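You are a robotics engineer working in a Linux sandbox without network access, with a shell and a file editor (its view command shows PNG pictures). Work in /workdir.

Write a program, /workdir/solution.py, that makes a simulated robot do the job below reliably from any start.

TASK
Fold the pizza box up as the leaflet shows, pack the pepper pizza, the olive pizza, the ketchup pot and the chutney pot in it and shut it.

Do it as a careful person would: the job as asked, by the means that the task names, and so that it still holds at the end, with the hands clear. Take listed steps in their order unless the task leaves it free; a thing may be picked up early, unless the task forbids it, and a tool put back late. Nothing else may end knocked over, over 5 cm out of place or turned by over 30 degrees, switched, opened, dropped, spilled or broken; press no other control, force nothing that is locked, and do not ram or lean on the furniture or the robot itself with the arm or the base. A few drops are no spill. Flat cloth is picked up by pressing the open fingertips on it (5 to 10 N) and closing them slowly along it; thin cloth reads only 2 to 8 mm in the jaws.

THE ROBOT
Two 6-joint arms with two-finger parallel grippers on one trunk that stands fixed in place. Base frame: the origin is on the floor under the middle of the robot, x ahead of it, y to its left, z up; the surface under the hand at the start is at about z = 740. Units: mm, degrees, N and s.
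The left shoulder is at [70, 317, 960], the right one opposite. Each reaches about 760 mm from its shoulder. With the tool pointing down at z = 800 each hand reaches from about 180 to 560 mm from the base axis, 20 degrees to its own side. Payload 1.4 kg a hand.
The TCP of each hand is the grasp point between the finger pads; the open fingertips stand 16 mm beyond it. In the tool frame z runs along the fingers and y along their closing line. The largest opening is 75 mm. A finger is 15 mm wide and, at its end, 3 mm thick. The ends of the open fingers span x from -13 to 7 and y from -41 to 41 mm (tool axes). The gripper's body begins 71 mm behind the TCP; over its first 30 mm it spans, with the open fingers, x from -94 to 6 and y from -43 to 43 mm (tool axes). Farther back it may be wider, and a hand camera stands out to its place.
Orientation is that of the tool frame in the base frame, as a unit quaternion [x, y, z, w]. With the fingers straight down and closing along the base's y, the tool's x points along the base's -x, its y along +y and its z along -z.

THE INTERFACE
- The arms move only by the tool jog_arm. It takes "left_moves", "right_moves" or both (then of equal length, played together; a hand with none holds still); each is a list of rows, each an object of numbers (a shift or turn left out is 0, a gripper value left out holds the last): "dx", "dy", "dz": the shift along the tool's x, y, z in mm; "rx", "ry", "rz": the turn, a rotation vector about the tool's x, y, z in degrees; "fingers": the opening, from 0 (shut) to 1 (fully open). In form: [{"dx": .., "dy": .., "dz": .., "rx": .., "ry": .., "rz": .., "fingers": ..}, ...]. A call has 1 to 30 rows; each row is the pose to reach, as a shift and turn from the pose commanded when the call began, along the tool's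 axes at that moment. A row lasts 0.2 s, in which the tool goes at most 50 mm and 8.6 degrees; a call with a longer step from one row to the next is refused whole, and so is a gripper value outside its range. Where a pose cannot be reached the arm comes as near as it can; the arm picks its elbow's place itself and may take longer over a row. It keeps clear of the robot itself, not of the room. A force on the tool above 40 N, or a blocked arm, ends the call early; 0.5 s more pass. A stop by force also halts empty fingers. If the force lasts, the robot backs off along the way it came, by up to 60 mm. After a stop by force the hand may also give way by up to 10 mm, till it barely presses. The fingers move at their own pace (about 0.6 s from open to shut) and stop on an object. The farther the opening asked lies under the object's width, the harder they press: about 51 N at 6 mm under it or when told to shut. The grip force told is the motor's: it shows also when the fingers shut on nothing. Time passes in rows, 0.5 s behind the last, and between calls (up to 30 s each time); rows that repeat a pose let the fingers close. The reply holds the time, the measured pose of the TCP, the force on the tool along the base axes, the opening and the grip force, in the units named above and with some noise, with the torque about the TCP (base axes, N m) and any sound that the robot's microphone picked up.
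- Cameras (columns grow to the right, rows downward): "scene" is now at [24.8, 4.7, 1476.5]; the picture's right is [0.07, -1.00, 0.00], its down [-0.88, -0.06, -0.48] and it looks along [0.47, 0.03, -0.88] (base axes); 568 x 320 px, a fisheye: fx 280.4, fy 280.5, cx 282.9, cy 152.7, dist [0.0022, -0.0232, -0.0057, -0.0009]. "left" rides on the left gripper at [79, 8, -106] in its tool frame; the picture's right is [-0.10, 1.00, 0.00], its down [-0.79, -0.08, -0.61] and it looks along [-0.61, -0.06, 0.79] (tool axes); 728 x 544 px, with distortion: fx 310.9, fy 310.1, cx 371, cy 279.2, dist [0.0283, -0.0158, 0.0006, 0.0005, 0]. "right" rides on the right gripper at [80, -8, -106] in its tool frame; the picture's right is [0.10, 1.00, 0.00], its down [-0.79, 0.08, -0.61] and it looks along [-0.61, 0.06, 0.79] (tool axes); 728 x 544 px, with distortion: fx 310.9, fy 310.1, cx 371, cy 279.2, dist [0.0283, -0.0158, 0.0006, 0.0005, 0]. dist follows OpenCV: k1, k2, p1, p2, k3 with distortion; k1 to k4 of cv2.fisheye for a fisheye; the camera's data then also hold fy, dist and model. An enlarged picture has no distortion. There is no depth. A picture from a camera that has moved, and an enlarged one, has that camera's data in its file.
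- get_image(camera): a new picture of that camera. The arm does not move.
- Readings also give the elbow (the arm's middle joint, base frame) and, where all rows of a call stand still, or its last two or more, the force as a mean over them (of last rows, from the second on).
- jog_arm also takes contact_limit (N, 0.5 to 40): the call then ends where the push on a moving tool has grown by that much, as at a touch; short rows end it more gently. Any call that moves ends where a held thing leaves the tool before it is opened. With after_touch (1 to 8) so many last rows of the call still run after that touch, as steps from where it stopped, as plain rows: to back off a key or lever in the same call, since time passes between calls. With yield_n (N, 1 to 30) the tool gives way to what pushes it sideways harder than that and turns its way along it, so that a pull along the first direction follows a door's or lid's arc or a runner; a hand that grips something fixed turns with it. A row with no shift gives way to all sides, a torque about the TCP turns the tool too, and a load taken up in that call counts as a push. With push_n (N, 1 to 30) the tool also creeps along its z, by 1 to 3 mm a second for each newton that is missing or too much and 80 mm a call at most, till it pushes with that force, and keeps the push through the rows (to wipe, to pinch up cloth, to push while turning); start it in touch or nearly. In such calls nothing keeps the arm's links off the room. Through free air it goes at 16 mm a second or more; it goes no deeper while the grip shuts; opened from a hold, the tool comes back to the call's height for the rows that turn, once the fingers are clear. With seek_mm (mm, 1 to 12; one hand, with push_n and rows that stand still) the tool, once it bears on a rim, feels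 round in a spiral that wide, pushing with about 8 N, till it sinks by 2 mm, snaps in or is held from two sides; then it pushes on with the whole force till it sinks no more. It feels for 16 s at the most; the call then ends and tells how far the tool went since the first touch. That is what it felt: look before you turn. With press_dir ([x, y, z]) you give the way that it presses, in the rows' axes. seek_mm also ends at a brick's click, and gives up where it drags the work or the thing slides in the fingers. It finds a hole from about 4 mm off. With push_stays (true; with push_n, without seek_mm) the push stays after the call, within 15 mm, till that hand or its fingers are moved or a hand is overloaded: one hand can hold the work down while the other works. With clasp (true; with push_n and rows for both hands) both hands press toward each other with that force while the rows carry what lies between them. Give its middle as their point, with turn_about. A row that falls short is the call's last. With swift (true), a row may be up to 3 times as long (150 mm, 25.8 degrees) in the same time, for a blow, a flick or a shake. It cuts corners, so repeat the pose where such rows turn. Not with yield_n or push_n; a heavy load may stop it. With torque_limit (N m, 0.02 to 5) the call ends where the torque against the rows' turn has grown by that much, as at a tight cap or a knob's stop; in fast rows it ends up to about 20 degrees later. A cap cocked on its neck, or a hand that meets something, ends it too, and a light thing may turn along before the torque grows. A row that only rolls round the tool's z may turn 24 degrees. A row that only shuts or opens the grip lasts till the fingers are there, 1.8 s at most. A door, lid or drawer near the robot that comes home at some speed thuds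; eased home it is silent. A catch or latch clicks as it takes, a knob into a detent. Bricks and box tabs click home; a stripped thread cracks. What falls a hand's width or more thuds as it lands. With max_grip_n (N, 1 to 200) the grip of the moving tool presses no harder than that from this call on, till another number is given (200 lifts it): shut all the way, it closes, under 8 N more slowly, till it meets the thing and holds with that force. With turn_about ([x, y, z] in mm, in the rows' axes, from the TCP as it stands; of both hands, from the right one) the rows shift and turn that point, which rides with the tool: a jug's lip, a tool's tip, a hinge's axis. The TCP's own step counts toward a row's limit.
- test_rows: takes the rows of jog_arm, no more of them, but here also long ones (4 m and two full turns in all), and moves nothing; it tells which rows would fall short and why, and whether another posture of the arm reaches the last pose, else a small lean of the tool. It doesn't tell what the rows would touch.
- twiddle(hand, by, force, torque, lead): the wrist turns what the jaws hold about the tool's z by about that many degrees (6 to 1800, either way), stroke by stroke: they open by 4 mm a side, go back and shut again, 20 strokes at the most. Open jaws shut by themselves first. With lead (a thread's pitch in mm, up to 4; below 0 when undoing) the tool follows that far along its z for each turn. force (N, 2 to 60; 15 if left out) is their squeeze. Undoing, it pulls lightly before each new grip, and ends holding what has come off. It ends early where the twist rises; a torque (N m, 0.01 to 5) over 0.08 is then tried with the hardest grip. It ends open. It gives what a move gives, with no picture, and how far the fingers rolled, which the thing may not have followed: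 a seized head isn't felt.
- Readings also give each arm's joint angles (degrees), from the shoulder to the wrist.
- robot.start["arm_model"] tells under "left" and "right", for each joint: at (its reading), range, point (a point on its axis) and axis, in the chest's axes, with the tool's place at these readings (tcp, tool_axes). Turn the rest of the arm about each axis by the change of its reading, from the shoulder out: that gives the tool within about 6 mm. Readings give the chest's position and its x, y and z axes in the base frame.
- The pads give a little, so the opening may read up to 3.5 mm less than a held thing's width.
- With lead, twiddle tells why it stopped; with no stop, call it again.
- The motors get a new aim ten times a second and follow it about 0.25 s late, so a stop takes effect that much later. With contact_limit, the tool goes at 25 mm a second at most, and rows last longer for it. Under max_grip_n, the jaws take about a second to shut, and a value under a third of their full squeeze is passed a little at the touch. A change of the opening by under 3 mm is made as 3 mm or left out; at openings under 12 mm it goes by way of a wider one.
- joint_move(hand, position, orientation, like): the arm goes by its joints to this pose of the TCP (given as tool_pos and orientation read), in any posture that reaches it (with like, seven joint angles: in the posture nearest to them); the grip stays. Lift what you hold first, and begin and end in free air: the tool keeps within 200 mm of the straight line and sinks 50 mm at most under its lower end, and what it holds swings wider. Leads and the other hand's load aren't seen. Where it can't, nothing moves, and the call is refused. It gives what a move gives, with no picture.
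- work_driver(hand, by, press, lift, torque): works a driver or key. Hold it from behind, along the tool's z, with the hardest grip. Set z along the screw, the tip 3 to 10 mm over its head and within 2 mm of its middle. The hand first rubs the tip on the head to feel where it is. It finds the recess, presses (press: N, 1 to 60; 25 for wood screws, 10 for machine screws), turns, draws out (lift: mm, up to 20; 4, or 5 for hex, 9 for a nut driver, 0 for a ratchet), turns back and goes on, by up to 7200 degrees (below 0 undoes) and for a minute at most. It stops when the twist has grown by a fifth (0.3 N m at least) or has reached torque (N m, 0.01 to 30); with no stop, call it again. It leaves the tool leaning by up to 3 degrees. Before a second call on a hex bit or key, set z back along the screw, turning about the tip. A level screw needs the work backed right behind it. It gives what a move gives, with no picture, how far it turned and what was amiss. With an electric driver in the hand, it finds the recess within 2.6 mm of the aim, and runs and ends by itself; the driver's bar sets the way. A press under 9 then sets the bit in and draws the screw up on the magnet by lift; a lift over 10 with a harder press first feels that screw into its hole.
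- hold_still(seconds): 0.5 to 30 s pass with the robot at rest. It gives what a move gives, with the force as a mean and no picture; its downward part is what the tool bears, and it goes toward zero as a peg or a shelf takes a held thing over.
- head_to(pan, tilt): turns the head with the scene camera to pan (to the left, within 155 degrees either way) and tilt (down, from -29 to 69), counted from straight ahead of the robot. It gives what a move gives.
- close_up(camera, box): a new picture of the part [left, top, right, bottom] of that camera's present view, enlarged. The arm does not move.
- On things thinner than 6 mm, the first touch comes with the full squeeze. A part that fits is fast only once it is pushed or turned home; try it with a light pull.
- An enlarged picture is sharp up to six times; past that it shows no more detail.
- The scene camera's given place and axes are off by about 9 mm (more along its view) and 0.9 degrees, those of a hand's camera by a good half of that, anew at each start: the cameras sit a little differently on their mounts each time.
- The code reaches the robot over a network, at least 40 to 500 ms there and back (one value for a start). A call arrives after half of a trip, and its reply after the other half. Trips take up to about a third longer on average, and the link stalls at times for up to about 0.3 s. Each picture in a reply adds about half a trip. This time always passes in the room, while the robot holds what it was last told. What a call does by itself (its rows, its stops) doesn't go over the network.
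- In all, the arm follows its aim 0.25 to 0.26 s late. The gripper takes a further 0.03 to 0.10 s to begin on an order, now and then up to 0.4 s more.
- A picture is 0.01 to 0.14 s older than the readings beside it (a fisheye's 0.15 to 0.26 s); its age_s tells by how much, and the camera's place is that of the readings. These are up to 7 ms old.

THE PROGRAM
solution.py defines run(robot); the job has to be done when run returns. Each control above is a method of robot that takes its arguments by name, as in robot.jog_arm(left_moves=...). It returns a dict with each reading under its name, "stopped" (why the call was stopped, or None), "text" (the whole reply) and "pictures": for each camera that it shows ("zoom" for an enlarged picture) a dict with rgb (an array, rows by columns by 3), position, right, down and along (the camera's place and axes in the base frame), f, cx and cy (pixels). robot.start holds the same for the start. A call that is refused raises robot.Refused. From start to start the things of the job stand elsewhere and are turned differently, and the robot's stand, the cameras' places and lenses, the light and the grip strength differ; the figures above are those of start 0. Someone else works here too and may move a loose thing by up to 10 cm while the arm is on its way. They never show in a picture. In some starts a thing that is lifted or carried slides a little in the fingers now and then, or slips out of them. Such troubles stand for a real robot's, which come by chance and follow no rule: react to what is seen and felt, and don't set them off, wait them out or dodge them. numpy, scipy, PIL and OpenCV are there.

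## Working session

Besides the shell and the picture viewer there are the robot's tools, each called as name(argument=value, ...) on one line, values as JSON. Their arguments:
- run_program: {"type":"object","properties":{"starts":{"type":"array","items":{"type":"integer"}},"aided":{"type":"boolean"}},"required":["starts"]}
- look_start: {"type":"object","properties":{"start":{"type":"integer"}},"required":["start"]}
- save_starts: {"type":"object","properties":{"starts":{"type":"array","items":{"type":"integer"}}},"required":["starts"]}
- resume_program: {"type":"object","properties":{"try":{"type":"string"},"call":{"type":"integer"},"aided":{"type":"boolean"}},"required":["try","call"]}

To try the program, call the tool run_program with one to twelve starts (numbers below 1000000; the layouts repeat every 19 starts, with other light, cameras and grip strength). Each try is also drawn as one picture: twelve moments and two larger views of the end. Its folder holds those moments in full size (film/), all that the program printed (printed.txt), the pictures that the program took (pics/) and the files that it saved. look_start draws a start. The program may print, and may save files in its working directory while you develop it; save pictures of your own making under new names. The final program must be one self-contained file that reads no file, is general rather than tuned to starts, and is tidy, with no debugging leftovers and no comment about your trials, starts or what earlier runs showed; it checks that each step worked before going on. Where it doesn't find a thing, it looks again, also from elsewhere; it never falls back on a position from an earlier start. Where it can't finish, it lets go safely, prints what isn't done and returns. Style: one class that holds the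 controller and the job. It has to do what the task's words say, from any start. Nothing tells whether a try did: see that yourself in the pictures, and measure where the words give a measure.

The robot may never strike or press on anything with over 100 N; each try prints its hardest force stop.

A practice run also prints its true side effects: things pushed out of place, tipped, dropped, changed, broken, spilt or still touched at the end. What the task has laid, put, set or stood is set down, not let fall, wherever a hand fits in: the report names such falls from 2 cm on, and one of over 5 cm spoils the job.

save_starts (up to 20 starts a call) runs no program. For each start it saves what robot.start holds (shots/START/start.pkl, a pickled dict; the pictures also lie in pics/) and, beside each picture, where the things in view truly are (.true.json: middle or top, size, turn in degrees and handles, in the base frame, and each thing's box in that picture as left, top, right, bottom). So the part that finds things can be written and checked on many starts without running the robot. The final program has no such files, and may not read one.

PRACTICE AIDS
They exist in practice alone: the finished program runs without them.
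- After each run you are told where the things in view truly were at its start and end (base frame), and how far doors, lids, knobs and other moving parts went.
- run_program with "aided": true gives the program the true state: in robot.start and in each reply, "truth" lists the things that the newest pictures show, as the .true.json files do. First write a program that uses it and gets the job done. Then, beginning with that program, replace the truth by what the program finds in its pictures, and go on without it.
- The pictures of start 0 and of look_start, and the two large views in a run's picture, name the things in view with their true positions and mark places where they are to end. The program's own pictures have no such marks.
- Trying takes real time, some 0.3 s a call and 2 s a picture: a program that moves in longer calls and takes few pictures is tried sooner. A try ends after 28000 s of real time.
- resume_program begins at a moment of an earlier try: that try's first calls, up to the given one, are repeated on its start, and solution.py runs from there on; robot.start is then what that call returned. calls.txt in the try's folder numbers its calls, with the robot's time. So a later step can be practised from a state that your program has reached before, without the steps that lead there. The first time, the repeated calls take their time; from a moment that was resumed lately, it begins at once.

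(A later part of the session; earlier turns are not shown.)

```bash
cd /workdir && cat src/c_see.py src/d_plan.py
```

```text
    # ---------------------------------------------------------------- pictures

    def picture(self, camera):
        """A hand camera's picture without distortion, and with the camera's calibrated place."""
        raw = self.call('get_image', camera=camera)['pictures'][camera]
        lens = vec([raw['f'], 0, raw['cx']], [0, raw['fy'], raw['cy']], [0, 0, 1])
        position, axes = self.read_pose(camera)
        view = {'rgb': cv2.undistort(raw['rgb'], lens, np.array(raw['dist'])), 'camera': camera,
                'f': vec(raw['f'], raw['fy']), 'c': vec(raw['cx'], raw['cy']),
                'q': self.solve(camera, position, axes), 'opening': self.reading[camera + '_grip_width'],
                'given': ((raw['position'] - position) @ axes, axes.T @ vec(raw['right'], raw['down'], raw['along']).T)}
        view['position'], view['axes'] = self.camera_pose(view, self.offsets[camera], self.mounts[camera])
        return view

    def camera_pose(self, view, offsets, mount):
        position, axes = view['given'][0] + mount[:3], turn(mount[3:]) @ view['given'][1]
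        if view['camera'] == 'scene':
            return position, axes
        tcp, tool, _ = self.chain(view['camera'], view['q'] + offsets)
        return tcp + tool @ position, tool @ axes

    @staticmethod
    def project(view, points, slack=None):
        """Pixels and depths of points; the slack shifts and turns the camera."""
        position, axes = view['position'], view['axes']
        if slack is not None:
            position, axes = position + slack[..., None, :3], turn(slack[..., 3:]) @ axes
        local = (points - position) @ axes
        depth = np.maximum(local[..., 2], 1e-3)
        if 'fisheye' not in view:
            return local[..., :2] / depth[..., None] * view['f'] + view['c'], depth
        aside = np.hypot(local[..., 0], local[..., 1]) + 1e-9
        angle = np.arctan2(aside, local[..., 2])
        radius = angle * np.polyval(np.r_[view['fisheye'][::-1], 1], angle ** 2)
        return local[..., :2] * (radius / aside)[..., None] * view['f'] + view['c'], depth

    @staticmethod
    def sample(image, pixels, order=1, outside=0.0):
        return map_coordinates(image, [pixels[..., 1], pixels[..., 0]], order=order, cval=outside)

    def fit_flat(self, view, spread):
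        """Fits a camera's shift and turn to the outline of the flat blank. Gives them, their weights and the
        number of outline points that agree."""
        _, places, outward = self.rim
        origin, frame = self.box_frame()
        points, normals = origin + (places + CARD / 2 * Z) @ frame.T, outward @ frame.T
        rgb = view['rgb'].astype(np.float32)
        blue = cv2.GaussianBlur(rgb[..., 2], (0, 0), 0.7)
        dark = cv2.morphologyEx((rgb.max(2) < 0.45 * np.percentile(blue, 85)).astype(np.uint8), cv2.MORPH_OPEN, np.ones((9, 9)))
        hidden = cv2.dilate(dark, np.ones((9, 9)))
        size = vec(*blue.shape[::-1])

        def outline(slack, every=1):
            pixels, depth = self.project(view, points[::every], slack)
            along = unit(self.project(view, points[::every] + np.cross(Z, normals[::every]), slack)[0] - pixels + 1e-9)
            across = np.stack([-along[..., 1], along[..., 0]], -1)
            return pixels, along, across, (depth > 30) & ((pixels > 5) & (pixels < size - 5)).all(-1)

        def refine(slack):
            for reach in (20, 14, 9, 6, 4, 3):
                pixels, along, across, seen = outline(slack)
                steps = np.arange(-reach - 1, reach + 1.1, 0.5)
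                line = pixels[:, None] + across[:, None] * steps[:, None]
                profile = np.mean([self.sample(blue, line + shift * along[:, None]) for shift in (-2, 0, 2)], 0)
                drop = (profile[:, :-4] - profile[:, 4:]) * (self.sample(hidden, line[:, 2:-2], 0, 1) == 0)
                steps = steps[2:-2]
                best = np.argmax(np.minimum(drop, 60) * np.exp(-(steps / reach) ** 2 / 2) + 0.05 * drop, 1)
                peak = drop[np.arange(len(best)), best]
                seen &= peak > 15
                weight = np.maximum(drop - peak[:, None] / 2, 0) * (abs(steps - steps[best][:, None]) < 2.1)
                target = (pixels * across).sum(1) + weight @ steps / (weight.sum(1) + 1e-9)
                for _ in range(5):
                    trials = slack + np.vstack([np.zeros(6), 0.01 * np.eye(6)])
                    errors = (self.project(view, points[seen], trials)[0] * across[seen]).sum(-1) - target[seen]
                    slopes = (errors[1:] - errors[0]) / 0.01
                    trust = 1 / (1 + (errors[0] / max(reach / 5, 0.7)) ** 2) ** 2
                    prior = np.diag(1.5 * reach / spread ** 2)
                    weights = slopes * trust @ slopes.T
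                    slack = slack - np.linalg.solve(weights + prior, slopes * trust @ errors[0] + prior @ slack)
            return slack, weights, int((abs(errors[0]) < 1).sum())

        guesses = self.random.normal(size=(2500, 6)) * spread * self.random.uniform(0.3, 1.2, (2500, 1))
        pixels, _, across, seen = outline(guesses, 4)
        soft = cv2.GaussianBlur(blue, (0, 0), 4)
        drop = self.sample(soft, pixels - 7 * across) - self.sample(soft, pixels + 7 * across)
        score = (np.clip(drop, -15, 45) * seen * (self.sample(hidden, pixels, 0, 1) == 0)).sum(1)
        return max((refine(guess) for guess in guesses[np.argsort(-score)[:4]]), key=lambda fit: fit[2])

    def fingertip_pixels(self, views):
        """Where the tips of the open fingers show: they stay dark in all pictures of that hand."""
        grey = np.max([view['rgb'].mean(2) for view in views], 0).astype(np.float32)
        tcp, tool, _ = self.chain(views[-1]['camera'], views[-1]['q'] + self.offsets[views[-1]['camera']])
        found = []
        for pixel in self.project(views[-1], tcp + vec([7, -39, TIP], [7, 39, TIP]) @ tool.T)[0]:
            left, top = pixel.astype(int) - 36
            window = cv2.resize(grey[top:top + 86, left:left + 72], None, fx=4, fy=4, interpolation=cv2.INTER_CUBIC)
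            dark = window < (np.percentile(window[-60:], 15) + np.percentile(window, 70)) / 2
            labels = cv2.connectedComponents(cv2.morphologyEx(dark.astype(np.uint8), cv2.MORPH_OPEN, np.ones((9, 9))))[1]
            rows, columns = np.nonzero(labels == 1 + np.bincount(labels[-8:].ravel(), minlength=2)[1:].argmax())
            if len(rows) == 0 or rows.min() == 0:
                return None
            found.append([left + (columns[rows < rows.min() + 10].mean() + 0.5) / 4 - 0.5, top + rows.min() / 4 - 0.5])
        return np.array(found)

    def hand_errors(self, fits, tips, offsets, mount, box):
        """Weighted misfits of a hand's calibration with its pictures of the blank."""
        errors = [offsets / [1.5, 1.5, 2, 3, 3, 3], mount / [5, 5, 6, 0.5, 0.5, 0.5]]
        origin, frame = self.box_frame(box)
        for view, position, axes, whiten in fits:
            p, r = self.camera_pose(view, offsets, mount)
            errors.append(whiten @ np.r_[p - origin - frame @ position, turn_vector(r @ (frame @ axes).T)])
        if tips is not None:
            camera = dict(view, position=view['given'][0] + mount[:3], axes=turn(mount[3:]) @ view['given'][1])
            errors.append((self.project(camera, vec([7, -39, TIP], [7, 39, TIP]))[0] - tips).ravel() / 0.7)
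        return np.concatenate(errors)

    def measure_camera(self, view, spread):
        """A camera's pose in the box frame, by the flat blank, or None."""
        slack, weights, agreeing = self.fit_flat(view, spread)
        if agreeing < 90:
            return None
        scatter = 4 * np.linalg.inv(weights + 1e-4 * np.eye(6)) + np.diag(vec(1.2, 1.2, 1.2, 0.25, 0.25, 0.25) ** 2)
        axes = self.box_frame()[1].T @ turn(slack[3:]) @ view['axes']
        return view, self.in_box(view['position'] + slack[:3]), axes, np.linalg.inv(np.linalg.cholesky(scatter))

    def lookouts(self, hand, count):
        """Unlike postures from which the hand's camera sees much of the blank."""
        n = 1500
        places = self.in_room(self.random.uniform([-170, -260, 90], [170, 200, 150], (n, 3)))
        tilts = self.random.uniform(-38, 38, (n, 3)) * [1, 1, 0]
        axes = turn(tilts) @ about(2, self.random.uniform(-180, 180, n)) @ np.diag([-1.0, 1, -1])
        q = self.solve(hand, places, axes)
        keep = (self.joint_margin(hand, q) > 10) & (self.clearance(hand, q, OPEN) > 45)
        q, places, axes = q[keep], places[keep], axes[keep]
        outline = self.in_room(self.rim[1][::6])
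        outline = outline[outline[:, 0] > PLATFORM[1, 0]]
        local = ((outline - places[:, None]) @ axes - [80, 0, -106]) @ about(1, -37.7)
        seen = ((abs(local[..., 1]) < 1.1 * local[..., 2]) & (local[..., 0] < 0.85 * local[..., 2])
                & (local[..., 0] > -0.15 * local[..., 2]) & (local[..., 2] < 420)).sum(1)
        q = q[np.argsort(-seen)[:max(len(q) // 3, count)]]
        chosen = [q[0]]
        while len(chosen) < min(count, len(q)):
            distances = np.linalg.norm((q[:, None] - np.array(chosen)) * [1.5, 1.5, 1.5, 1, 1, 0.6], axis=-1)
            chosen.append(q[distances.min(1).argmax()])
        return sorted(chosen, key=lambda posture: posture[5])

    def calibrate_hand(self, hand):
        """Finds the hand's joint offsets and its camera's mount from pictures of the flat blank."""
        views, fits, tips = [], [], None
        for q in self.lookouts(hand, 6):
            self.travel(hand, np.r_[q, OPEN], rest=2)
            views.append(self.picture(hand))
            fit = self.measure_camera(views[-1], vec(14, 14, 12, 2.6, 2.6, 2.6) * (1, 0.7, 0.5)[min(len(fits), 2)])
            if fit:
                fits.append(fit)
                tips = self.fingertip_pixels(views) if len(views) > 2 else None
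                values = least_squares(lambda v: self.hand_errors(fits, tips, v[:6], v[6:], self.box), np.zeros(12),
                                       loss='soft_l1', f_scale=2).x
                self.offsets[hand], self.mounts[hand] = values[:6], values[6:]
        if len(fits) < 3:
            raise Trouble(f'the {hand} camera does not make out the blank')
        return fits, tips

    # ---------------------------------------------------------------- choosing hands and postures

    @staticmethod
    def tool_axes(push, back=0.0, lean=0.0, flip=1):
        """Fingers down and closing along the way of the push; leaning back from that way, and sideways."""
        upright = np.stack([np.cross(flip * push, -Z), flip * push, -Z], 1)
        return turn(back * np.cross(push, Z)) @ upright @ about(1, lean)

    @staticmethod
    def option(axes, places, opening, finger=0, cost=0.0, **more):
        """One way to do a step: the places that a fingertip passes in the box frame, with the tool's axes."""
        places = np.array(places, float)
        axes = np.broadcast_to(axes, (len(places), 3, 3))
        return dict(axes=axes, tcp=places - axes @ vec(0, finger * opening / 2, TIP), opening=opening,
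                    finger=finger, cost=cost, **more)

    def clear_of_card(self, options, angles, skip, wanted=8.0):
        """The options in which the hand keeps off the panels that it isn't meant to touch."""
        balls = self.hand_balls(options[0]['opening'])
        middles = np.array([o['tcp'][:, None] + balls[:, :3] @ o['axes'].transpose(0, 2, 1) for o in options])
        distance = (self.card_distance(middles, angles, skip) - balls[:, 3]).min((1, 2))
        return [dict(o, cost=o['cost'] + max(wanted - d, 0) / wanted) for o, d in zip(options, distance) if d > 0]

    def rate(self, hand, options, boxes):
        """The cost of each option for a hand, with the box at each of these places; and the joint angles."""
        origin, frame = self.box_frame(boxes)
        frame = frame[:, None, None]
        tcp = origin[:, None, None] + apply(frame, [o['tcp'] for o in options])
        q = self.solve(hand, tcp, frame @ np.array([o['axes'] for o in options]))
        margin = self.joint_margin(hand, q).min(-1)
        usable = (margin > 4) & (abs(np.diff(q[..., 5])).max(-1, initial=0) < 150)
        middles, radii = self.arm_balls(hand, q[usable], options[0]['opening'])
        room = np.full(margin.shape, -1.0)
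        room[usable] = (self.room_distance(middles) - radii).min((-1, -2))
        cost = [o['cost'] for o in options] + np.maximum(1 - (margin - 4) / 12, 0) ** 2 * 2 + np.maximum(1 - (room - 8) / 20, 0) ** 2 * 2
        return np.where(usable & (room > 8), cost, np.inf), q

    def choose(self, works, holds, boxes, fares):
        """The cheapest place for the box, with an option for the working hand and one for the other."""
        best = (np.inf,)
        for hand in HANDS:
            work_cost, work_q = self.rate(hand, works, boxes)
            order = np.argsort(work_cost.min(1) + fares)[:60]
            order = order[np.isfinite(work_cost[order].min(1))]
            if len(order) == 0:
                continue
            hold_cost, hold_q = self.rate(OTHER[hand], holds, boxes[order])
            bound = work_cost[order].min(1) + hold_cost.min(1) + fares[order]
            for m in np.argsort(bound)[:16]:
                if bound[m] >= best[0]:
                    break
                n = order[m]
                i, j = np.argsort(work_cost[n])[:10], np.argsort(hold_cost[m])[:60]
                gap = self.gap(self.arm_balls(hand, work_q[n, i][:, None], works[0]['opening']),
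                               self.arm_balls(OTHER[hand], hold_q[m, j][None, :, -1:], holds[0]['opening'])).min(-1)
                total = fares[n] + work_cost[n, i][:, None] + hold_cost[m, j] + np.maximum(1 - (gap - 25) / 35, 0) ** 2 * 2
                total[gap < 25] = np.inf
                a, b = np.unravel_index(total.argmin(), total.shape)
                if total[a, b] < best[0]:
                    best = (total[a, b], boxes[n], dict(works[i[a]], hand=hand), dict(holds[j[b]], hand=OTHER[hand]))
        return best

    def hold_options(self, spots, angles):
        """Ways to press the base on the table with the shut fingers."""
        options = []
        tilts = [(0, 0)] + list(itertools.product((20, 36), range(0, 360, 45)))
        for spot, (tilt, toward), roll in itertools.product(spots, tilts, range(0, 360, 60)):
            axes = turn(tilt * vec(*cos_sin(toward), 0)) @ about(2, roll) @ np.diag([-1.0, 1, -1])
            options.append(self.option(axes, [vec(*spot[:2], CARD + 60), vec(*spot[:2], CARD)], 0, cost=spot[2] + (tilt / 50) ** 2, spot=vec(*spot[:2], CARD)))
        return self.clear_of_card(options, angles, ['base'] + [name for name in angles if self.lies_flat(name, angles)])

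    def lies_flat(self, name, angles):
        return name == 'base' or (abs(angles[name]) < 8 and self.lies_flat(PANELS[name][0], angles))
```

```bash
cd /workdir && cat src/e_fold.py src/f_straddle.py src/x_dev.py dev/base1.py dev/f2.py mk.sh
```

```text
    # ---------------------------------------------------------------- strokes

    def on_panel(self, name, point, **changes):
        """Where a point of the flat blank lies in the box frame, with some creases at other angles."""
        angles = dict(self.angles, **{key.replace('_', ' '): value for key, value in changes.items()})
        axes, shift = self.panel_frames(angles)[name]
        return shift + axes @ vec(*point)

    def stroke(self, way, place, force=(0, 0, 0), opening=None, axes=None):
        """The waypoint for the working fingertip of an option at a place in the box frame."""
        frame = self.box_frame()[1]
        return self.waypoint(way['hand'], self.in_room(place), frame @ (way['axes'][0] if axes is None else axes),
                             way['opening'] if opening is None else opening, way['finger'], frame @ vec(*force))

    def felt(self, way):
        """Where the working fingertip is, in the box frame."""
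        return self.in_box(self.fingertip(way['hand'], way['finger']))

    def press(self, hold, brace=(0, 0, 0)):
        """Presses the base on the table, braced against the other hand's push."""
        hand, spot = hold['hand'], hold['spot']
        self.move({hand: [self.stroke(hold, spot + 12 * Z)]}, 25)
        self.move({hand: [self.stroke(hold, spot, -9 * Z)]}, 5, rest=1)
        spot = self.felt(hold)
        self.move({hand: [self.stroke(hold, spot, vec(*brace) - 24 * Z)]}, 5)
        self.st('hold', hand)

    def let_up(self, hold):
        spot = self.felt(hold)
        self.move({hold['hand']: [self.stroke(hold, spot + 3 * Z), self.stroke(hold, spot + 60 * Z)]}, 20)

    @staticmethod
    def finger_reach(way, direction, depth):
        """How far the last depth of the working finger stands out from its pad's end in a direction."""
        axes, height = way['axes'][0], np.linspace(0, 40, 21)[:, None]
        corners = np.concatenate([np.c_[x0 + dx * height, way['finger'] * thick * (2 + 0.3 * height), -height]
                                  for x0, dx in ((6, 0), (-6, -1)) for thick in (0, 1)]) @ axes.T
        return (corners[corners[:, 2] <= depth] @ direction).max()

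    def catch(self, way, edge, push):
        """Sets the trailing finger on the table and slides it against a panel's edge. Gives the offset from the
        edge to the fingertip, as felt."""
        hand = way['hand']
        start = edge - 11 * push - CARD / 2 * Z
        start = start + self.finger_reach(way, -Z, 5) * Z
        self.move({hand: [self.stroke(way, start + 10 * Z)]}, 25)
        self.move({hand: [self.stroke(way, start, -8 * Z)]}, 4, rest=1)
        self.st('down', hand, way['finger'])
        start[2] = self.felt(way)[2] + 0.4
        self.move({hand: [self.stroke(way, start, -3.5 * Z), self.stroke(way, start + 11 * push, 4 * push - 3.5 * Z),
                          self.stroke(way, start + 11 * push, self.PUSH * push - 3.5 * Z)]}, 5)
        self.st('edge', hand, way['finger'])
        offset = self.felt(way) - edge
        return np.clip(offset @ push, -8, 8) * push + (start[2] - edge[2]) * Z

    def crease_options(self, hinge, push, width, shifts):
        """Ways to lift a flat panel by its edge and to fold it right over."""
        along = np.cross(push, Z)
        path = [(-width - 11, 50), (-width - 11, 0), (-0.6 * width, 0.8 * width), (0, 0.8 * width), (0.75 * width, 8), (-5, 75)]
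        options = []
        for shift, back, lean, flip in itertools.product(shifts, self.BACKS, (-30, -15, 0, 15, 30), (1, -1)):
            middle = hinge + shift * along
            options.append(self.option(self.tool_axes(push, back, lean, flip), [middle + u * push + z * Z for u, z in path],
                                       OPEN, -flip, (lean / 45) ** 2 + (14 - back) / 14, hinge=middle, back=back, lean=lean))
        return options

    def crease(self, way, push, width, dwell=2):
        """Lifts a panel by its edge and folds it flat over, so that it springs back upright."""
        hand, hinge = way['hand'], way['hinge']
        hinge = hinge + self.catch(way, hinge - width * push, push)

        def spot(angle, radius, inward, onward, sink=0.0):
            c, s = cos_sin(angle)
            out, tangent = -c * push + s * Z, s * push + c * Z
            return self.stroke(way, hinge + radius * out - sink * Z, onward * tangent - inward * out)

        for a in (4, 8, 14, 22, 32, 44, 56):
            self.move({hand: [spot(a, width, self.PUSH - 3 - a / 14, min(a / 6, 5.5))]}, 4)
            self.st(f'lift {a}', hand, way['finger'])
        for a, r, k in ((66, width, 7), (76, width, 13), (90, width - 13, 0), (110, width - 13, 0), (130, width - 13, 0), (150, width - 13, 0), (165, width - 13, 0)):
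            self.move({hand: [spot(a, r, 0, 6, k)]}, 6)
            self.st(f'over {a}', hand, way['finger'])
        self.move({hand: [spot(172, width - 12, 0, 14)]}, 5, rest=dwell)
        self.st('flat', hand, way['finger'])
        self.snap()
        self.move({hand: [spot(a, width - 12, 0, 0) for a in (150, 120, 90, 70)] + [self.stroke(way, hinge - 12 * push + 75 * Z)]}, 12)
        self.st('rest', hand, way['finger'])

    def ear_options(self, sign, end):
        """Ways to push an ear round; end is -1 at the front and 1 at the back."""
        options = []
        for back, lean, flip in itertools.product((-10, 0, 10), (-30, -15, 0, 15, 30), (1, -1)):
            path = [(114, 126, 85), (114, 126, 32), (70, 104, 32), (97, 60, 32), (70, 104, 85)]
            options.append(self.option(self.tool_axes(-sign * X, back, lean, flip), [(sign * x, end * y, z) for x, y, z in path],
                                       52, flip, (lean / 45) ** 2 + abs(back) / 20, back=back, lean=lean))
        return options

    def fold_ear(self, way, sign, end, dwell=2):
        """Pushes an ear round with the leading finger and nips it against its side, so that it springs back square."""
        hand, hinge = way['hand'], vec(sign * 101.6, end * 93.1, 31)
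        middle = (self.finger_reach(way, Y, 18) - self.finger_reach(way, -Y, 18)) / 2 * Y

        def spot(angle, clear=0.0, opening=None, force=2.5):
            c, s = cos_sin(angle)
            out, onward = vec(-sign * s, end * c, 0), vec(-sign * c, -end * s, 0)
            place = hinge + 33 * out - middle
            place -= (self.finger_reach(way, onward, 18) - middle @ onward + CARD / 2 + clear) * onward
            return self.stroke(way, place, force * onward, opening)

        self.move({hand: [spot(0, 8, force=0)]}, 15)
        for a in (0, 30, 60, 90, 120, 150):
            self.move({hand: [spot(b) for b in (max(a - 15, 0), a)]}, 8)
            self.st(f'ear {a}', hand, way['finger'])
        self.move({hand: [spot(a, opening=w, force=f) for a, w, f in ((155, 44, 2.5), (160, 36, 2.5), (164, 28, 2), (168, 20, 1), (172, 13, 0), (174, 7, 0))]}, 8, rest=dwell + 2)
        self.st('nip', hand, way['finger'])
        self.snap()
        self.move({hand: [spot(a, opening=w, force=0) for a, w in ((168, 22), (160, 38), (150, 52), (125, 52), (100, 52), (80, 52))]}, 10)
        self.move({hand: [self.stroke(way, self.felt(way) + 55 * Z)]}, 20)
        self.st('rest', hand, way['finger'])

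    def front_options(self):
        """Ways to roll the front wall up and over."""
        path = [(-210, 50), (-210, 0), (-160, 70), (-100, 85), (-62, 32), (-100, 115)]
        return [self.option(self.tool_axes(Y, back, lean, flip), [(x, y, z) for y, z in path], OPEN, -flip,
                            (lean / 45) ** 2 + (14 - back) / 14, x=x, back=back, lean=lean)
                for x, back, lean, flip in itertools.product((-18, 18), self.BACKS, (-30, -15, 0, 15, 30), (1, -1))]

    def roll_front(self, way):
        hand, x = way['hand'], way['x']
        offset = self.catch(way, vec(x, -199.3, CARD / 2), Y)

        def spot(wall, top, y, force, sink=0.0):
            place = self.on_panel('inner wall', (x, y, CARD / 2), front_wall=wall, wall_top=top, inner_wall=top)
            return self.stroke(way, place + offset - sink * Z, (0, *force))

        for wall, top, y, force, sink in ((2, 1, -199.3, (9, 0), 0), (5, 3, -199.3, (8, 1), 0), (10, 6, -199.3, (7, 1), 0), (20, 10, -199.3, (6, 1), 0), (30, 14, -199.3, (5, 1), 0),
                (40, 17, -199.3, (5, 0), 8), (50, 20, -199.3, (4, 0), 14), (65, 28, -186, (4, -1), 0), (80, 40, -186, (3, -3), 0), (88, 52, -186, (2, -5), 0), (90, 65, -186, (0, -5), 0)):
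            self.move({hand: [spot(wall, top, y, force, sink)]}, 6)
            self.st(f'roll {wall} {top}', hand, way['finger'])
        self.snap()
        self.move({hand: [spot(*a, -186, (0, 0)) for a in ((88, 52), (75, 40), (55, 30), (45, 20))] + [self.stroke(way, vec(x, -135, 115))]}, 12)
        self.st('rest', hand, way['finger'])

    def straddle_options(self, hinge, push, width, shifts):
        """Ways to fold a panel with one hand: one finger presses behind the crease, the other takes the edge."""
        along = np.cross(push, Z)
        options = []
        for shift, lean, flip in itertools.product(shifts, (-30, -15, 0, 15, 30), (1, -1)):
            middle = hinge + shift * along
            foot = middle + (OPEN - 6 - width) * push
            axes = [self.tool_axes(push, back, lean, flip) for back in (0, 0, -20, -41)]
            options.append(self.option(axes, [foot + 65 * Z, foot, foot, foot], OPEN, flip, (lean / 45) ** 2,
                                       hinge=middle, lean=lean, flip=flip, back=0))
        return options

    def straddle(self, way, push, width, angle, most=40, squeeze=17):
        hand, flip = way['hand'], way['flip']
        frame = self.box_frame()[1]
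        c, s = cos_sin(angle)
        foothold = OPEN - 6 - width * c
        foot = way['hinge'] + foothold * push + (CARD / 2 + 6 * abs(cos_sin(way['lean'])[1])) * Z
        height = max(width * s - 1.5, 0)

        def pose(place, tilt, opening, press, lift, asked):
            axes = self.tool_axes(push, -tilt, way['lean'], flip)
            row = self.stroke(way, place, -press * Z, opening, axes)
            q = self.stroke(way, place, opening=opening, axes=axes)[:6]
            row[:6] += self.spring(hand, q, vec(0, -flip * opening / 2, TIP), frame @ axes @ (-lift * Z))
            return np.r_[row[:6], asked]

        level = -2.3 if angle < 5 else 0
        self.move({hand: [pose(foot + 10 * Z, level, OPEN, 0, 0, OPEN)]}, 25)
        self.move({hand: [pose(foot, level, OPEN, 7, -3, OPEN)]}, 4, rest=1)
        self.st('down', hand, flip); self.st('   B', hand, -flip)
        foot = self.felt(way)
        self.move({hand: [pose(foot, level, OPEN, 21, -4, OPEN)]}, 4)
        self.move({hand: [pose(foot, level, OPEN - 6, 21, -4, 0)]}, 4, rest=4, max_grip_n=squeeze)
        self.st('squeeze', hand, flip); self.st('   B', hand, -flip)
        for tilts in ((1, 4), (7, 10), (14, 18), (22, 26), (30, 35), (most, most, most, most)):
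            rows = []
            for tilt in tilts:
                thetas = np.arange(0, 135.0)
                ahead, up = foothold + width * cos_sin(thetas)[0], width * cos_sin(thetas)[1]
                ct, st = cos_sin(tilt)
                rise = up * ct - ahead * st
                theta = np.argmax(rise >= height) if (rise >= height).any() else 90 + tilt
                rows.append(pose(foot, tilt, ahead[theta] * ct + up[theta] * st, 27, 3, 0))
            self.move({hand: rows}, 6)
            self.st(f'tilt {tilt} exp {theta}', hand, flip); self.st('   B', hand, -flip)
        self.snap()
        w = self.reading[hand + '_grip_width']
        self.move({hand: [pose(foot, most, w, 15, 0, w + 6), pose(foot, most / 2, OPEN, 10, 0, OPEN), pose(foot + 3 * Z, 5, OPEN, 0, 0, OPEN), pose(foot + 60 * Z, 0, OPEN, 0, 0, OPEN)]}, 12, max_grip_n=200)
        self.st('rest', hand, flip)

import pickle, time, base64, zlib
np.set_printoptions(precision=1, suppress=True, linewidth=220)
SHORT={'lid flap':'flap','left lid wing':'left wing','right lid wing':'right wing'}
class Dev(PizzaBoxJob):
    def __init__(s, robot):
        s.T={}; s.calls=0; s.out=open('log.txt','w'); s.rec=[]; s.truth(robot.start); super().__init__(robot)
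    def truth(s,r):
        for t in r.get('truth',[]) or []: s.T[t['name']]=t
    def call(s,control,**kw):
        r=super().call(control,**kw); s.calls+=1; s.truth(r)
        if r.get('stopped'): s.log('STOPPED',r['stopped'])
        for l in r.get('text','').split('\n'):
            if 'sound' in l.lower() or 'click' in l.lower() or 'thud' in l.lower(): s.log('TEXT',l[:150])
        return r
    def log(s,*a): print(f'[{s.calls} {s.reading["time_s"]:.0f}s]',*a,file=s.out,flush=True)
    def tang(s): return {SHORT.get(n[10:],n[10:]):t['now'] for n,t in s.T.items() if 'now' in t and n.startswith('pizza box')}
    def tbox(s): b=s.T['pizza box']; return vec(*b['centre'][:2],b['yaw'])
    def state(s): return ' '.join(f"{''.join(w[0] for w in n.split()).upper()}={a:.0f}" for n,a in s.tang().items() if abs(a)>.5)+f" box{s.tbox()}"+(f" tilt{s.T['pizza box']['tilt']}" if s.T['pizza box']['tilt'] else '')
    def st(s,tag,h,finger=0):
        fr=s.box_frame()[1]; s.log(tag,h[0],'tip',s.in_box(s.fingertip(h,finger)),'F',s.force(h)@fr,'lag',(s.aimed_joints(h)-s.joints(h))[3:],'w',s.reading[h+'_grip_width'],s.state())
    def snap(s,P=(0,0,20),n=62):
        r=s.call('get_image',camera='scene')['pictures']['scene']
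        v=dict(position=np.array(r['position']),axes=vec(r['right'],r['down'],r['along']).T,f=vec(r['f'],r['fy']),c=vec(r['cx'],r['cy']),fisheye=np.array(r['dist']))
        u=np.clip(s.project(v,s.in_room([P]))[0][0],[n,n],[568-n,320-n]); s.call('close_up',camera='scene',box=[int(x) for x in(u[0]-n,u[1]-n,u[0]+n,u[1]+n)]); s.keep()
    def keep(s):
        s.rec.append((s.calls,s.tbox(),s.tang(),{h:s.joints(h) for h in HANDS},dict(s.opening))); pickle.dump(s.rec,open('rec.pkl','wb'))
    def save(s,tag):
        d={k:v for k,v in s.__dict__.items() if k not in('robot','out','rim','reading','rec')}; d['reading']={k:v for k,v in s.reading.items() if k not in('pictures','text','truth','arm_model')}
        pickle.dump(d,open(f'state_{tag}.pkl','wb')); s.log('SAVED',tag,'call',s.calls)
    def restore(s,blob):
        d=pickle.loads(zlib.decompress(base64.b64decode(blob))); s.__dict__.update(d)
LEAF={340:(530,-304,-144),327:(541,-304,-142)}
class E(Dev):
    PUSH=13; BACKS=(5,14)
    def sync(s):
        s.box=s.tbox(); s.angles.update(s.tang())
    def begin(s):
        s.sync(); x,y,yaw=LEAF[int(s.box[0])]
        s.obstacles['leaflet']=(vec(x,y,TABLE),yaw,vec(-210,-96.5,0),vec(210,96.5,265),36)
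        c=np.mean([s.T[n]['centre'] for n in('pepper pizza','olive pizza','ketchup pot','chutney pot')],0)
        s.obstacles['tray']=(vec(*c[:2],TABLE),s.T['pepper pizza']['yaw'],vec(-80,-170,0),vec(80,170,36),0)
        s.park('left','right'); s.call('head_to',pan=-10,tilt=62)
        for h in('right','left'):
            fits,tips=s.calibrate_hand(h); s.log(h,len(fits),s.offsets[h],s.mounts[h],tips is not None,'res',np.abs(s.hand_errors(fits,tips,s.offsets[h],s.mounts[h],s.box))[12:].max()); s.park(h)
    def ready(s,works,spots,angles,brace=(0,0,0)):
        t=time.process_time()
        r=s.choose(works,s.hold_options(spots,angles),s.box[None],np.zeros(1))
        if len(r)==1: raise Trouble('no plan')
        c,_,w,h=r; s.log('plan',round(c,2),w['hand'],'back',w['back'],'lean',w['lean'],'hold',h['spot'],h['axes'][0][:,2],'cpu',round(time.process_time()-t,1))
        s.park(w['hand'])
        s.travel(h['hand'],s.stroke(h,h['spot']+60*Z)); s.press(h,brace)
        s.travel(w['hand'],s.stroke(w,w['tcp'][0]+w['axes'][0]@vec(0,w['finger']*w['opening']/2,TIP)))
        return w,h
    def side(s,name,dwell):
        s.sync(); g=SIDES[name]; push=-g*X
        works=s.crease_options(vec(g*101.6,0,1.5),push,50,(-70,-35,0,35,70))
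        w,h=s.ready(works,[(-g*x,y,0) for x in(30,60) for y in(-70,0,70)],s.angles,-3*push)
        s.crease(w,push,50,dwell); s.let_up(h); s.snap(); s.save(name)
    def ear(s,name,end,dwell=2):
        s.sync(); g=SIDES[name]
        w,h=s.ready(s.ear_options(g,end),[(x,y,0) for x in(-55,0,55) for y in(-55,0,60)],s.angles)
        s.fold_ear(w,g,end,dwell); s.let_up(h); s.snap(); s.save(f'{name}{end}')
    def front(s):
        s.sync()
        w,h=s.ready(s.front_options(),[(x,y,0) for x in(-55,0,55) for y in(40,80,120)],s.angles,-3*Y)
        s.roll_front(w); s.snap(); s.save('front'); s.let_up(h)
LEAF={340:(530,-304,-144),327:(541,-304,-142)}
class E(Dev):
    PUSH=13; BACKS=(5,14)
    def sync(s):
        s.box=s.tbox(); s.angles.update(s.tang())
    def begin(s):
        s.sync(); x,y,yaw=LEAF[int(s.box[0])]
        s.obstacles['leaflet']=(vec(x,y,TABLE),yaw,vec(-210,-96.5,0),vec(210,96.5,265),36)
        c=np.mean([s.T[n]['centre'] for n in('pepper pizza','olive pizza','ketchup pot','chutney pot')],0)
        s.obstacles['tray']=(vec(*c[:2],TABLE),s.T['pepper pizza']['yaw'],vec(-80,-170,0),vec(80,170,36),0)
        s.park('left','right'); s.call('head_to',pan=-10,tilt=62)
        for h in('right','left'):
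            fits,tips=s.calibrate_hand(h); s.log(h,len(fits),s.offsets[h],s.mounts[h],tips is not None,'res',np.abs(s.hand_errors(fits,tips,s.offsets[h],s.mounts[h],s.box))[12:].max()); s.park(h)
    def ready(s,works,spots,angles,brace=(0,0,0)):
        t=time.process_time()
        r=s.choose(works,s.hold_options(spots,angles),s.box[None],np.zeros(1))
        if len(r)==1: raise Trouble('no plan')
        c,_,w,h=r; s.log('plan',round(c,2),w['hand'],'back',w['back'],'lean',w['lean'],'hold',h['spot'],h['axes'][0][:,2],'cpu',round(time.process_time()-t,1))
        s.park(w['hand'])
        s.travel(h['hand'],s.stroke(h,h['spot']+60*Z)); s.press(h,brace)
        s.travel(w['hand'],s.stroke(w,w['tcp'][0]+w['axes'][0]@vec(0,w['finger']*w['opening']/2,TIP)))
        return w,h
    def side(s,name,dwell):
        s.sync(); g=SIDES[name]; push=-g*X
        works=s.crease_options(vec(g*101.6,0,1.5),push,50,(-70,-35,0,35,70))
        w,h=s.ready(works,[(-g*x,y,0) for x in(30,60) for y in(-70,0,70)],s.angles,-3*push)
        s.crease(w,push,50,dwell); s.let_up(h); s.snap(); s.save(name)
    def ear(s,name,end,dwell=2):
        s.sync(); g=SIDES[name]
        w,h=s.ready(s.ear_options(g,end),[(x,y,0) for x in(-55,0,55) for y in(-55,0,60)],s.angles)
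        s.fold_ear(w,g,end,dwell); s.let_up(h); s.snap(); s.save(f'{name}{end}')
    def front(s):
        s.sync()
        w,h=s.ready(s.front_options(),[(x,y,0) for x in(-55,0,55) for y in(40,80,120)],s.angles,-3*Y)
        s.roll_front(w); s.snap(); s.save('front'); s.let_up(h)
    def solo(s,works):
        r=[(s.rate(h,works,s.box[None])[0][0],h) for h in HANDS]; c,h=min(r,key=lambda a:a[0].min()); w=dict(works[c.argmin()],hand=h)
        if not np.isfinite(c.min()): raise Trouble('no plan')
        s.log('plan',round(c.min(),2),h,'lean',w['lean'],w['hinge']); s.park(OTHER[h])
        s.travel(h,s.stroke(w,w['tcp'][0]+w['axes'][0]@vec(0,w['finger']*w['opening']/2,TIP))); return w
    def side1(s,name,n=2):
        s.sync(); g=SIDES[name]; push=-g*X
        w=s.solo(s.straddle_options(vec(g*101.6,0,1.5),push,50,(-60,-30,0,30,60)))
        for i in range(n):
            s.sync()
            try: s.straddle(w,push,50,s.angles[name+' side'])
            except Trouble as e:
                s.log('TROUBLE',e); s.move({w['hand']:[s.stroke(w,s.felt(w)+60*Z)]})
        s.snap(); s.save(name)
def run(robot):
    s=E(robot); s.restore(BLOB)
    try:
        s.side1('left'); s.side1('right')
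    except Trouble as e: print('TROUBLE',e)
    print(s.state())
#!/bin/bash
# mk.sh experiment.py [state.pkl] : builds a development solution.py
cd /workdir; cat src/[a-w]_*.py src/x_dev.py > solution.py
if [ -n "$2" ]; then python -c "
import base64,zlib,sys; print('BLOB=%r'%base64.b64encode(zlib.compress(open('$2','rb').read())).decode())" >> solution.py; else echo "BLOB=None" >> solution.py; fi
cat $1 >> solution.py; python -m py_compile solution.py
```

```bash
cd /workdir && cat tmp/fake.py tmp/v.py tmp/util.py; ls runs | tail -20; ls runs/016_start8 runs/016_start8/film; ls start0/pics
```

```text
"""kinematic stand-in for the robot: catches code errors and planning failures"""
import sys,pickle,json,numpy as np,importlib.util,os
from scipy.spatial.transform import Rotation as Rot
sp=importlib.util.spec_from_file_location('sol','/workdir/solution.py'); sol=importlib.util.module_from_spec(sp); sp.loader.exec_module(sol)
class Fake:
    Refused=Exception
    def __init__(s,st):
        s.start=pickle.load(open(f'/workdir/shots/{st}/start.pkl','rb')); s.start['truth']=json.load(open(f'/workdir/shots/{st}/pics/000_scene.true.json'))['things']
        s.r={k:v for k,v in s.start.items() if k not in('pictures','truth')}; s.r['stopped']=None
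        s.p={h:(np.array(s.r[h+'_tool_pos']),Rot.from_quat(s.r[h+'_orientation']).as_matrix()) for h in('left','right')}
    def jog_arm(s,left_moves=None,right_moves=None,**kw):
        for h,m in(('left',left_moves),('right',right_moves)):
            if not m: continue
            assert len(m)<=30; p0,R0=s.p[h]; lp,lR=p0,R0
            for r in m:
                p=p0+R0@[r['dx'],r['dy'],r['dz']]; R=R0@Rot.from_rotvec([r['rx'],r['ry'],r['rz']],degrees=True).as_matrix()
                assert np.linalg.norm(p-lp)<50 and np.degrees(Rot.from_matrix(lR.T@R).magnitude())<8.6; lp,lR=p,R
            s.p[h]=p,R; s.r=dict(s.r); s.r[h+'_tool_pos']=p.tolist(); s.r[h+'_orientation']=Rot.from_matrix(R).as_quat().tolist(); s.r[h+'_grip_width']=m[-1]['fingers']*75; n=len(m)
        s.r['time_s']+=.7+.2*n; return s.r
    def get_image(s,camera): return {'pictures':s.start['pictures']}
    def close_up(s,**k): return {'pictures':{}}
    def head_to(s,**k): return s.r
    def hold_still(s,**k): return s.r
if __name__=='__main__':
    os.makedirs('/workdir/tmp/fk',exist_ok=True); os.chdir('/workdir/tmp/fk')
    def cal(s,h):
        for q in s.lookouts(h,6): s.travel(h,np.r_[q,75])
        raise_=s.picture(h); return [],None
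    sol.Dev.calibrate_hand=cal
    sol.Dev.hand_errors=lambda s,*a:np.zeros(13)
    for st in sys.argv[1:]:
        sol.run(Fake(int(st))); os.system('grep -E "plan" log.txt; tail -1 log.txt')
from util import *
import sys,os
d=sorted(glob.glob('/workdir/runs/*'),key=os.path.getmtime)[-1] if sys.argv[1]=='-' else glob.glob(f'/workdir/runs/{int(sys.argv[1]):03d}_*')[0]
pat=sys.argv[2].split(','); cols=int(sys.argv[3]); w=int(sys.argv[4])
f=[x for x in sorted(glob.glob(d+'/pics/*.png')) if any(p in os.path.basename(x) for p in pat) and '000_' not in os.path.basename(x)]
if len(sys.argv)>5: f=eval('f['+sys.argv[5]+']')
print(d,len(f)); sheet(f,cols,w=w)
import sys; sys.path.insert(0,'/workdir/dev')
from lib0 import *
import json,glob
def load(fn):
    p=json.load(open(fn.replace('.png','.json')))
    p={k:(np.array(v) if isinstance(v,list) else v) for k,v in p.items()}
    p['rgb']=cv2.imread(fn)[:,:,::-1].copy(); return p
def sheet(fns,cols,out='/workdir/tmp/a.png',w=None,crop=None):
    ims=[]
    for f in fns:
        i=cv2.imread(f) if isinstance(f,str) else f
        if crop: i=i[crop[1]:crop[3],crop[0]:crop[2]]
        if w: i=cv2.resize(i,(w,int(i.shape[0]*w/i.shape[1])),interpolation=cv2.INTER_AREA)
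        i=i.copy()
        if isinstance(f,str): cv2.putText(i,f.split('/')[-1][:-4],(4,16),0,.5,(0,255,255),1)
        ims.append(i)
    H=max(i.shape[0] for i in ims); W=max(i.shape[1] for i in ims)
    rows=(len(ims)+cols-1)//cols; a=np.zeros((rows*H,cols*W,3),np.uint8)
    for k,i in enumerate(ims): a[k//cols*H:k//cols*H+i.shape[0],k%cols*W:k%cols*W+i.shape[1]]=i
    cv2.imwrite(out,a)
def scatter(x,y,c=None,title='',W=400,H=300):
    a=np.full((H,W,3),255,np.uint8); x=np.array(x,float); y=np.array(y,float)
    lo=np.array([x.min(),y.min()]); hi=np.array([x.max(),y.max()])+1e-9
    def px(u,v): return int(20+(u-lo[0])/(hi[0]-lo[0])*(W-40)),int(H-20-(v-lo[1])/(hi[1]-lo[1])*(H-50))
    cv2.line(a,px(0,lo[1]),px(0,hi[1]),(200,200,200)); cv2.line(a,px(lo[0],0),px(hi[0],0),(200,200,200))
    for i in range(len(x)): cv2.circle(a,px(x[i],y[i]),2,[(200,0,0),(0,0,220),(0,150,0),(0,150,200),(150,0,150)][0 if c is None else int(c[i])%5],-1)
    cv2.putText(a,f'{title} x[{lo[0]:.2f},{hi[0]:.2f}] y[{lo[1]:.2f},{hi[1]:.2f}]',(4,16),0,.42,(0,0,0),1); return a
002_start0
003_start0
004_start0
005_start0
006_start0
007_start0
008_start0
009_start0
010_start0
011_start0
012_start0
013_start0
014_start2
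014_start3
014_start6
014_start8
015_start8
016_start8
runs/016_start8:
calls.txt
film
film.png
log.txt
pics
printed.txt
rec.pkl
solution.py
state_left.pkl
state_right.pkl

runs/016_start8/film:
00_0s.png
01_14s.png
02_41s.png
03_54s.png
04_67s.png
05_87s.png
06_97s.png
07_110s.png
08_120s.png
09_130s.png
10_150s.png
11_154s.png
000_left.json
000_left.png
000_right.json
000_right.png
000_scene.json
000_scene.png
```

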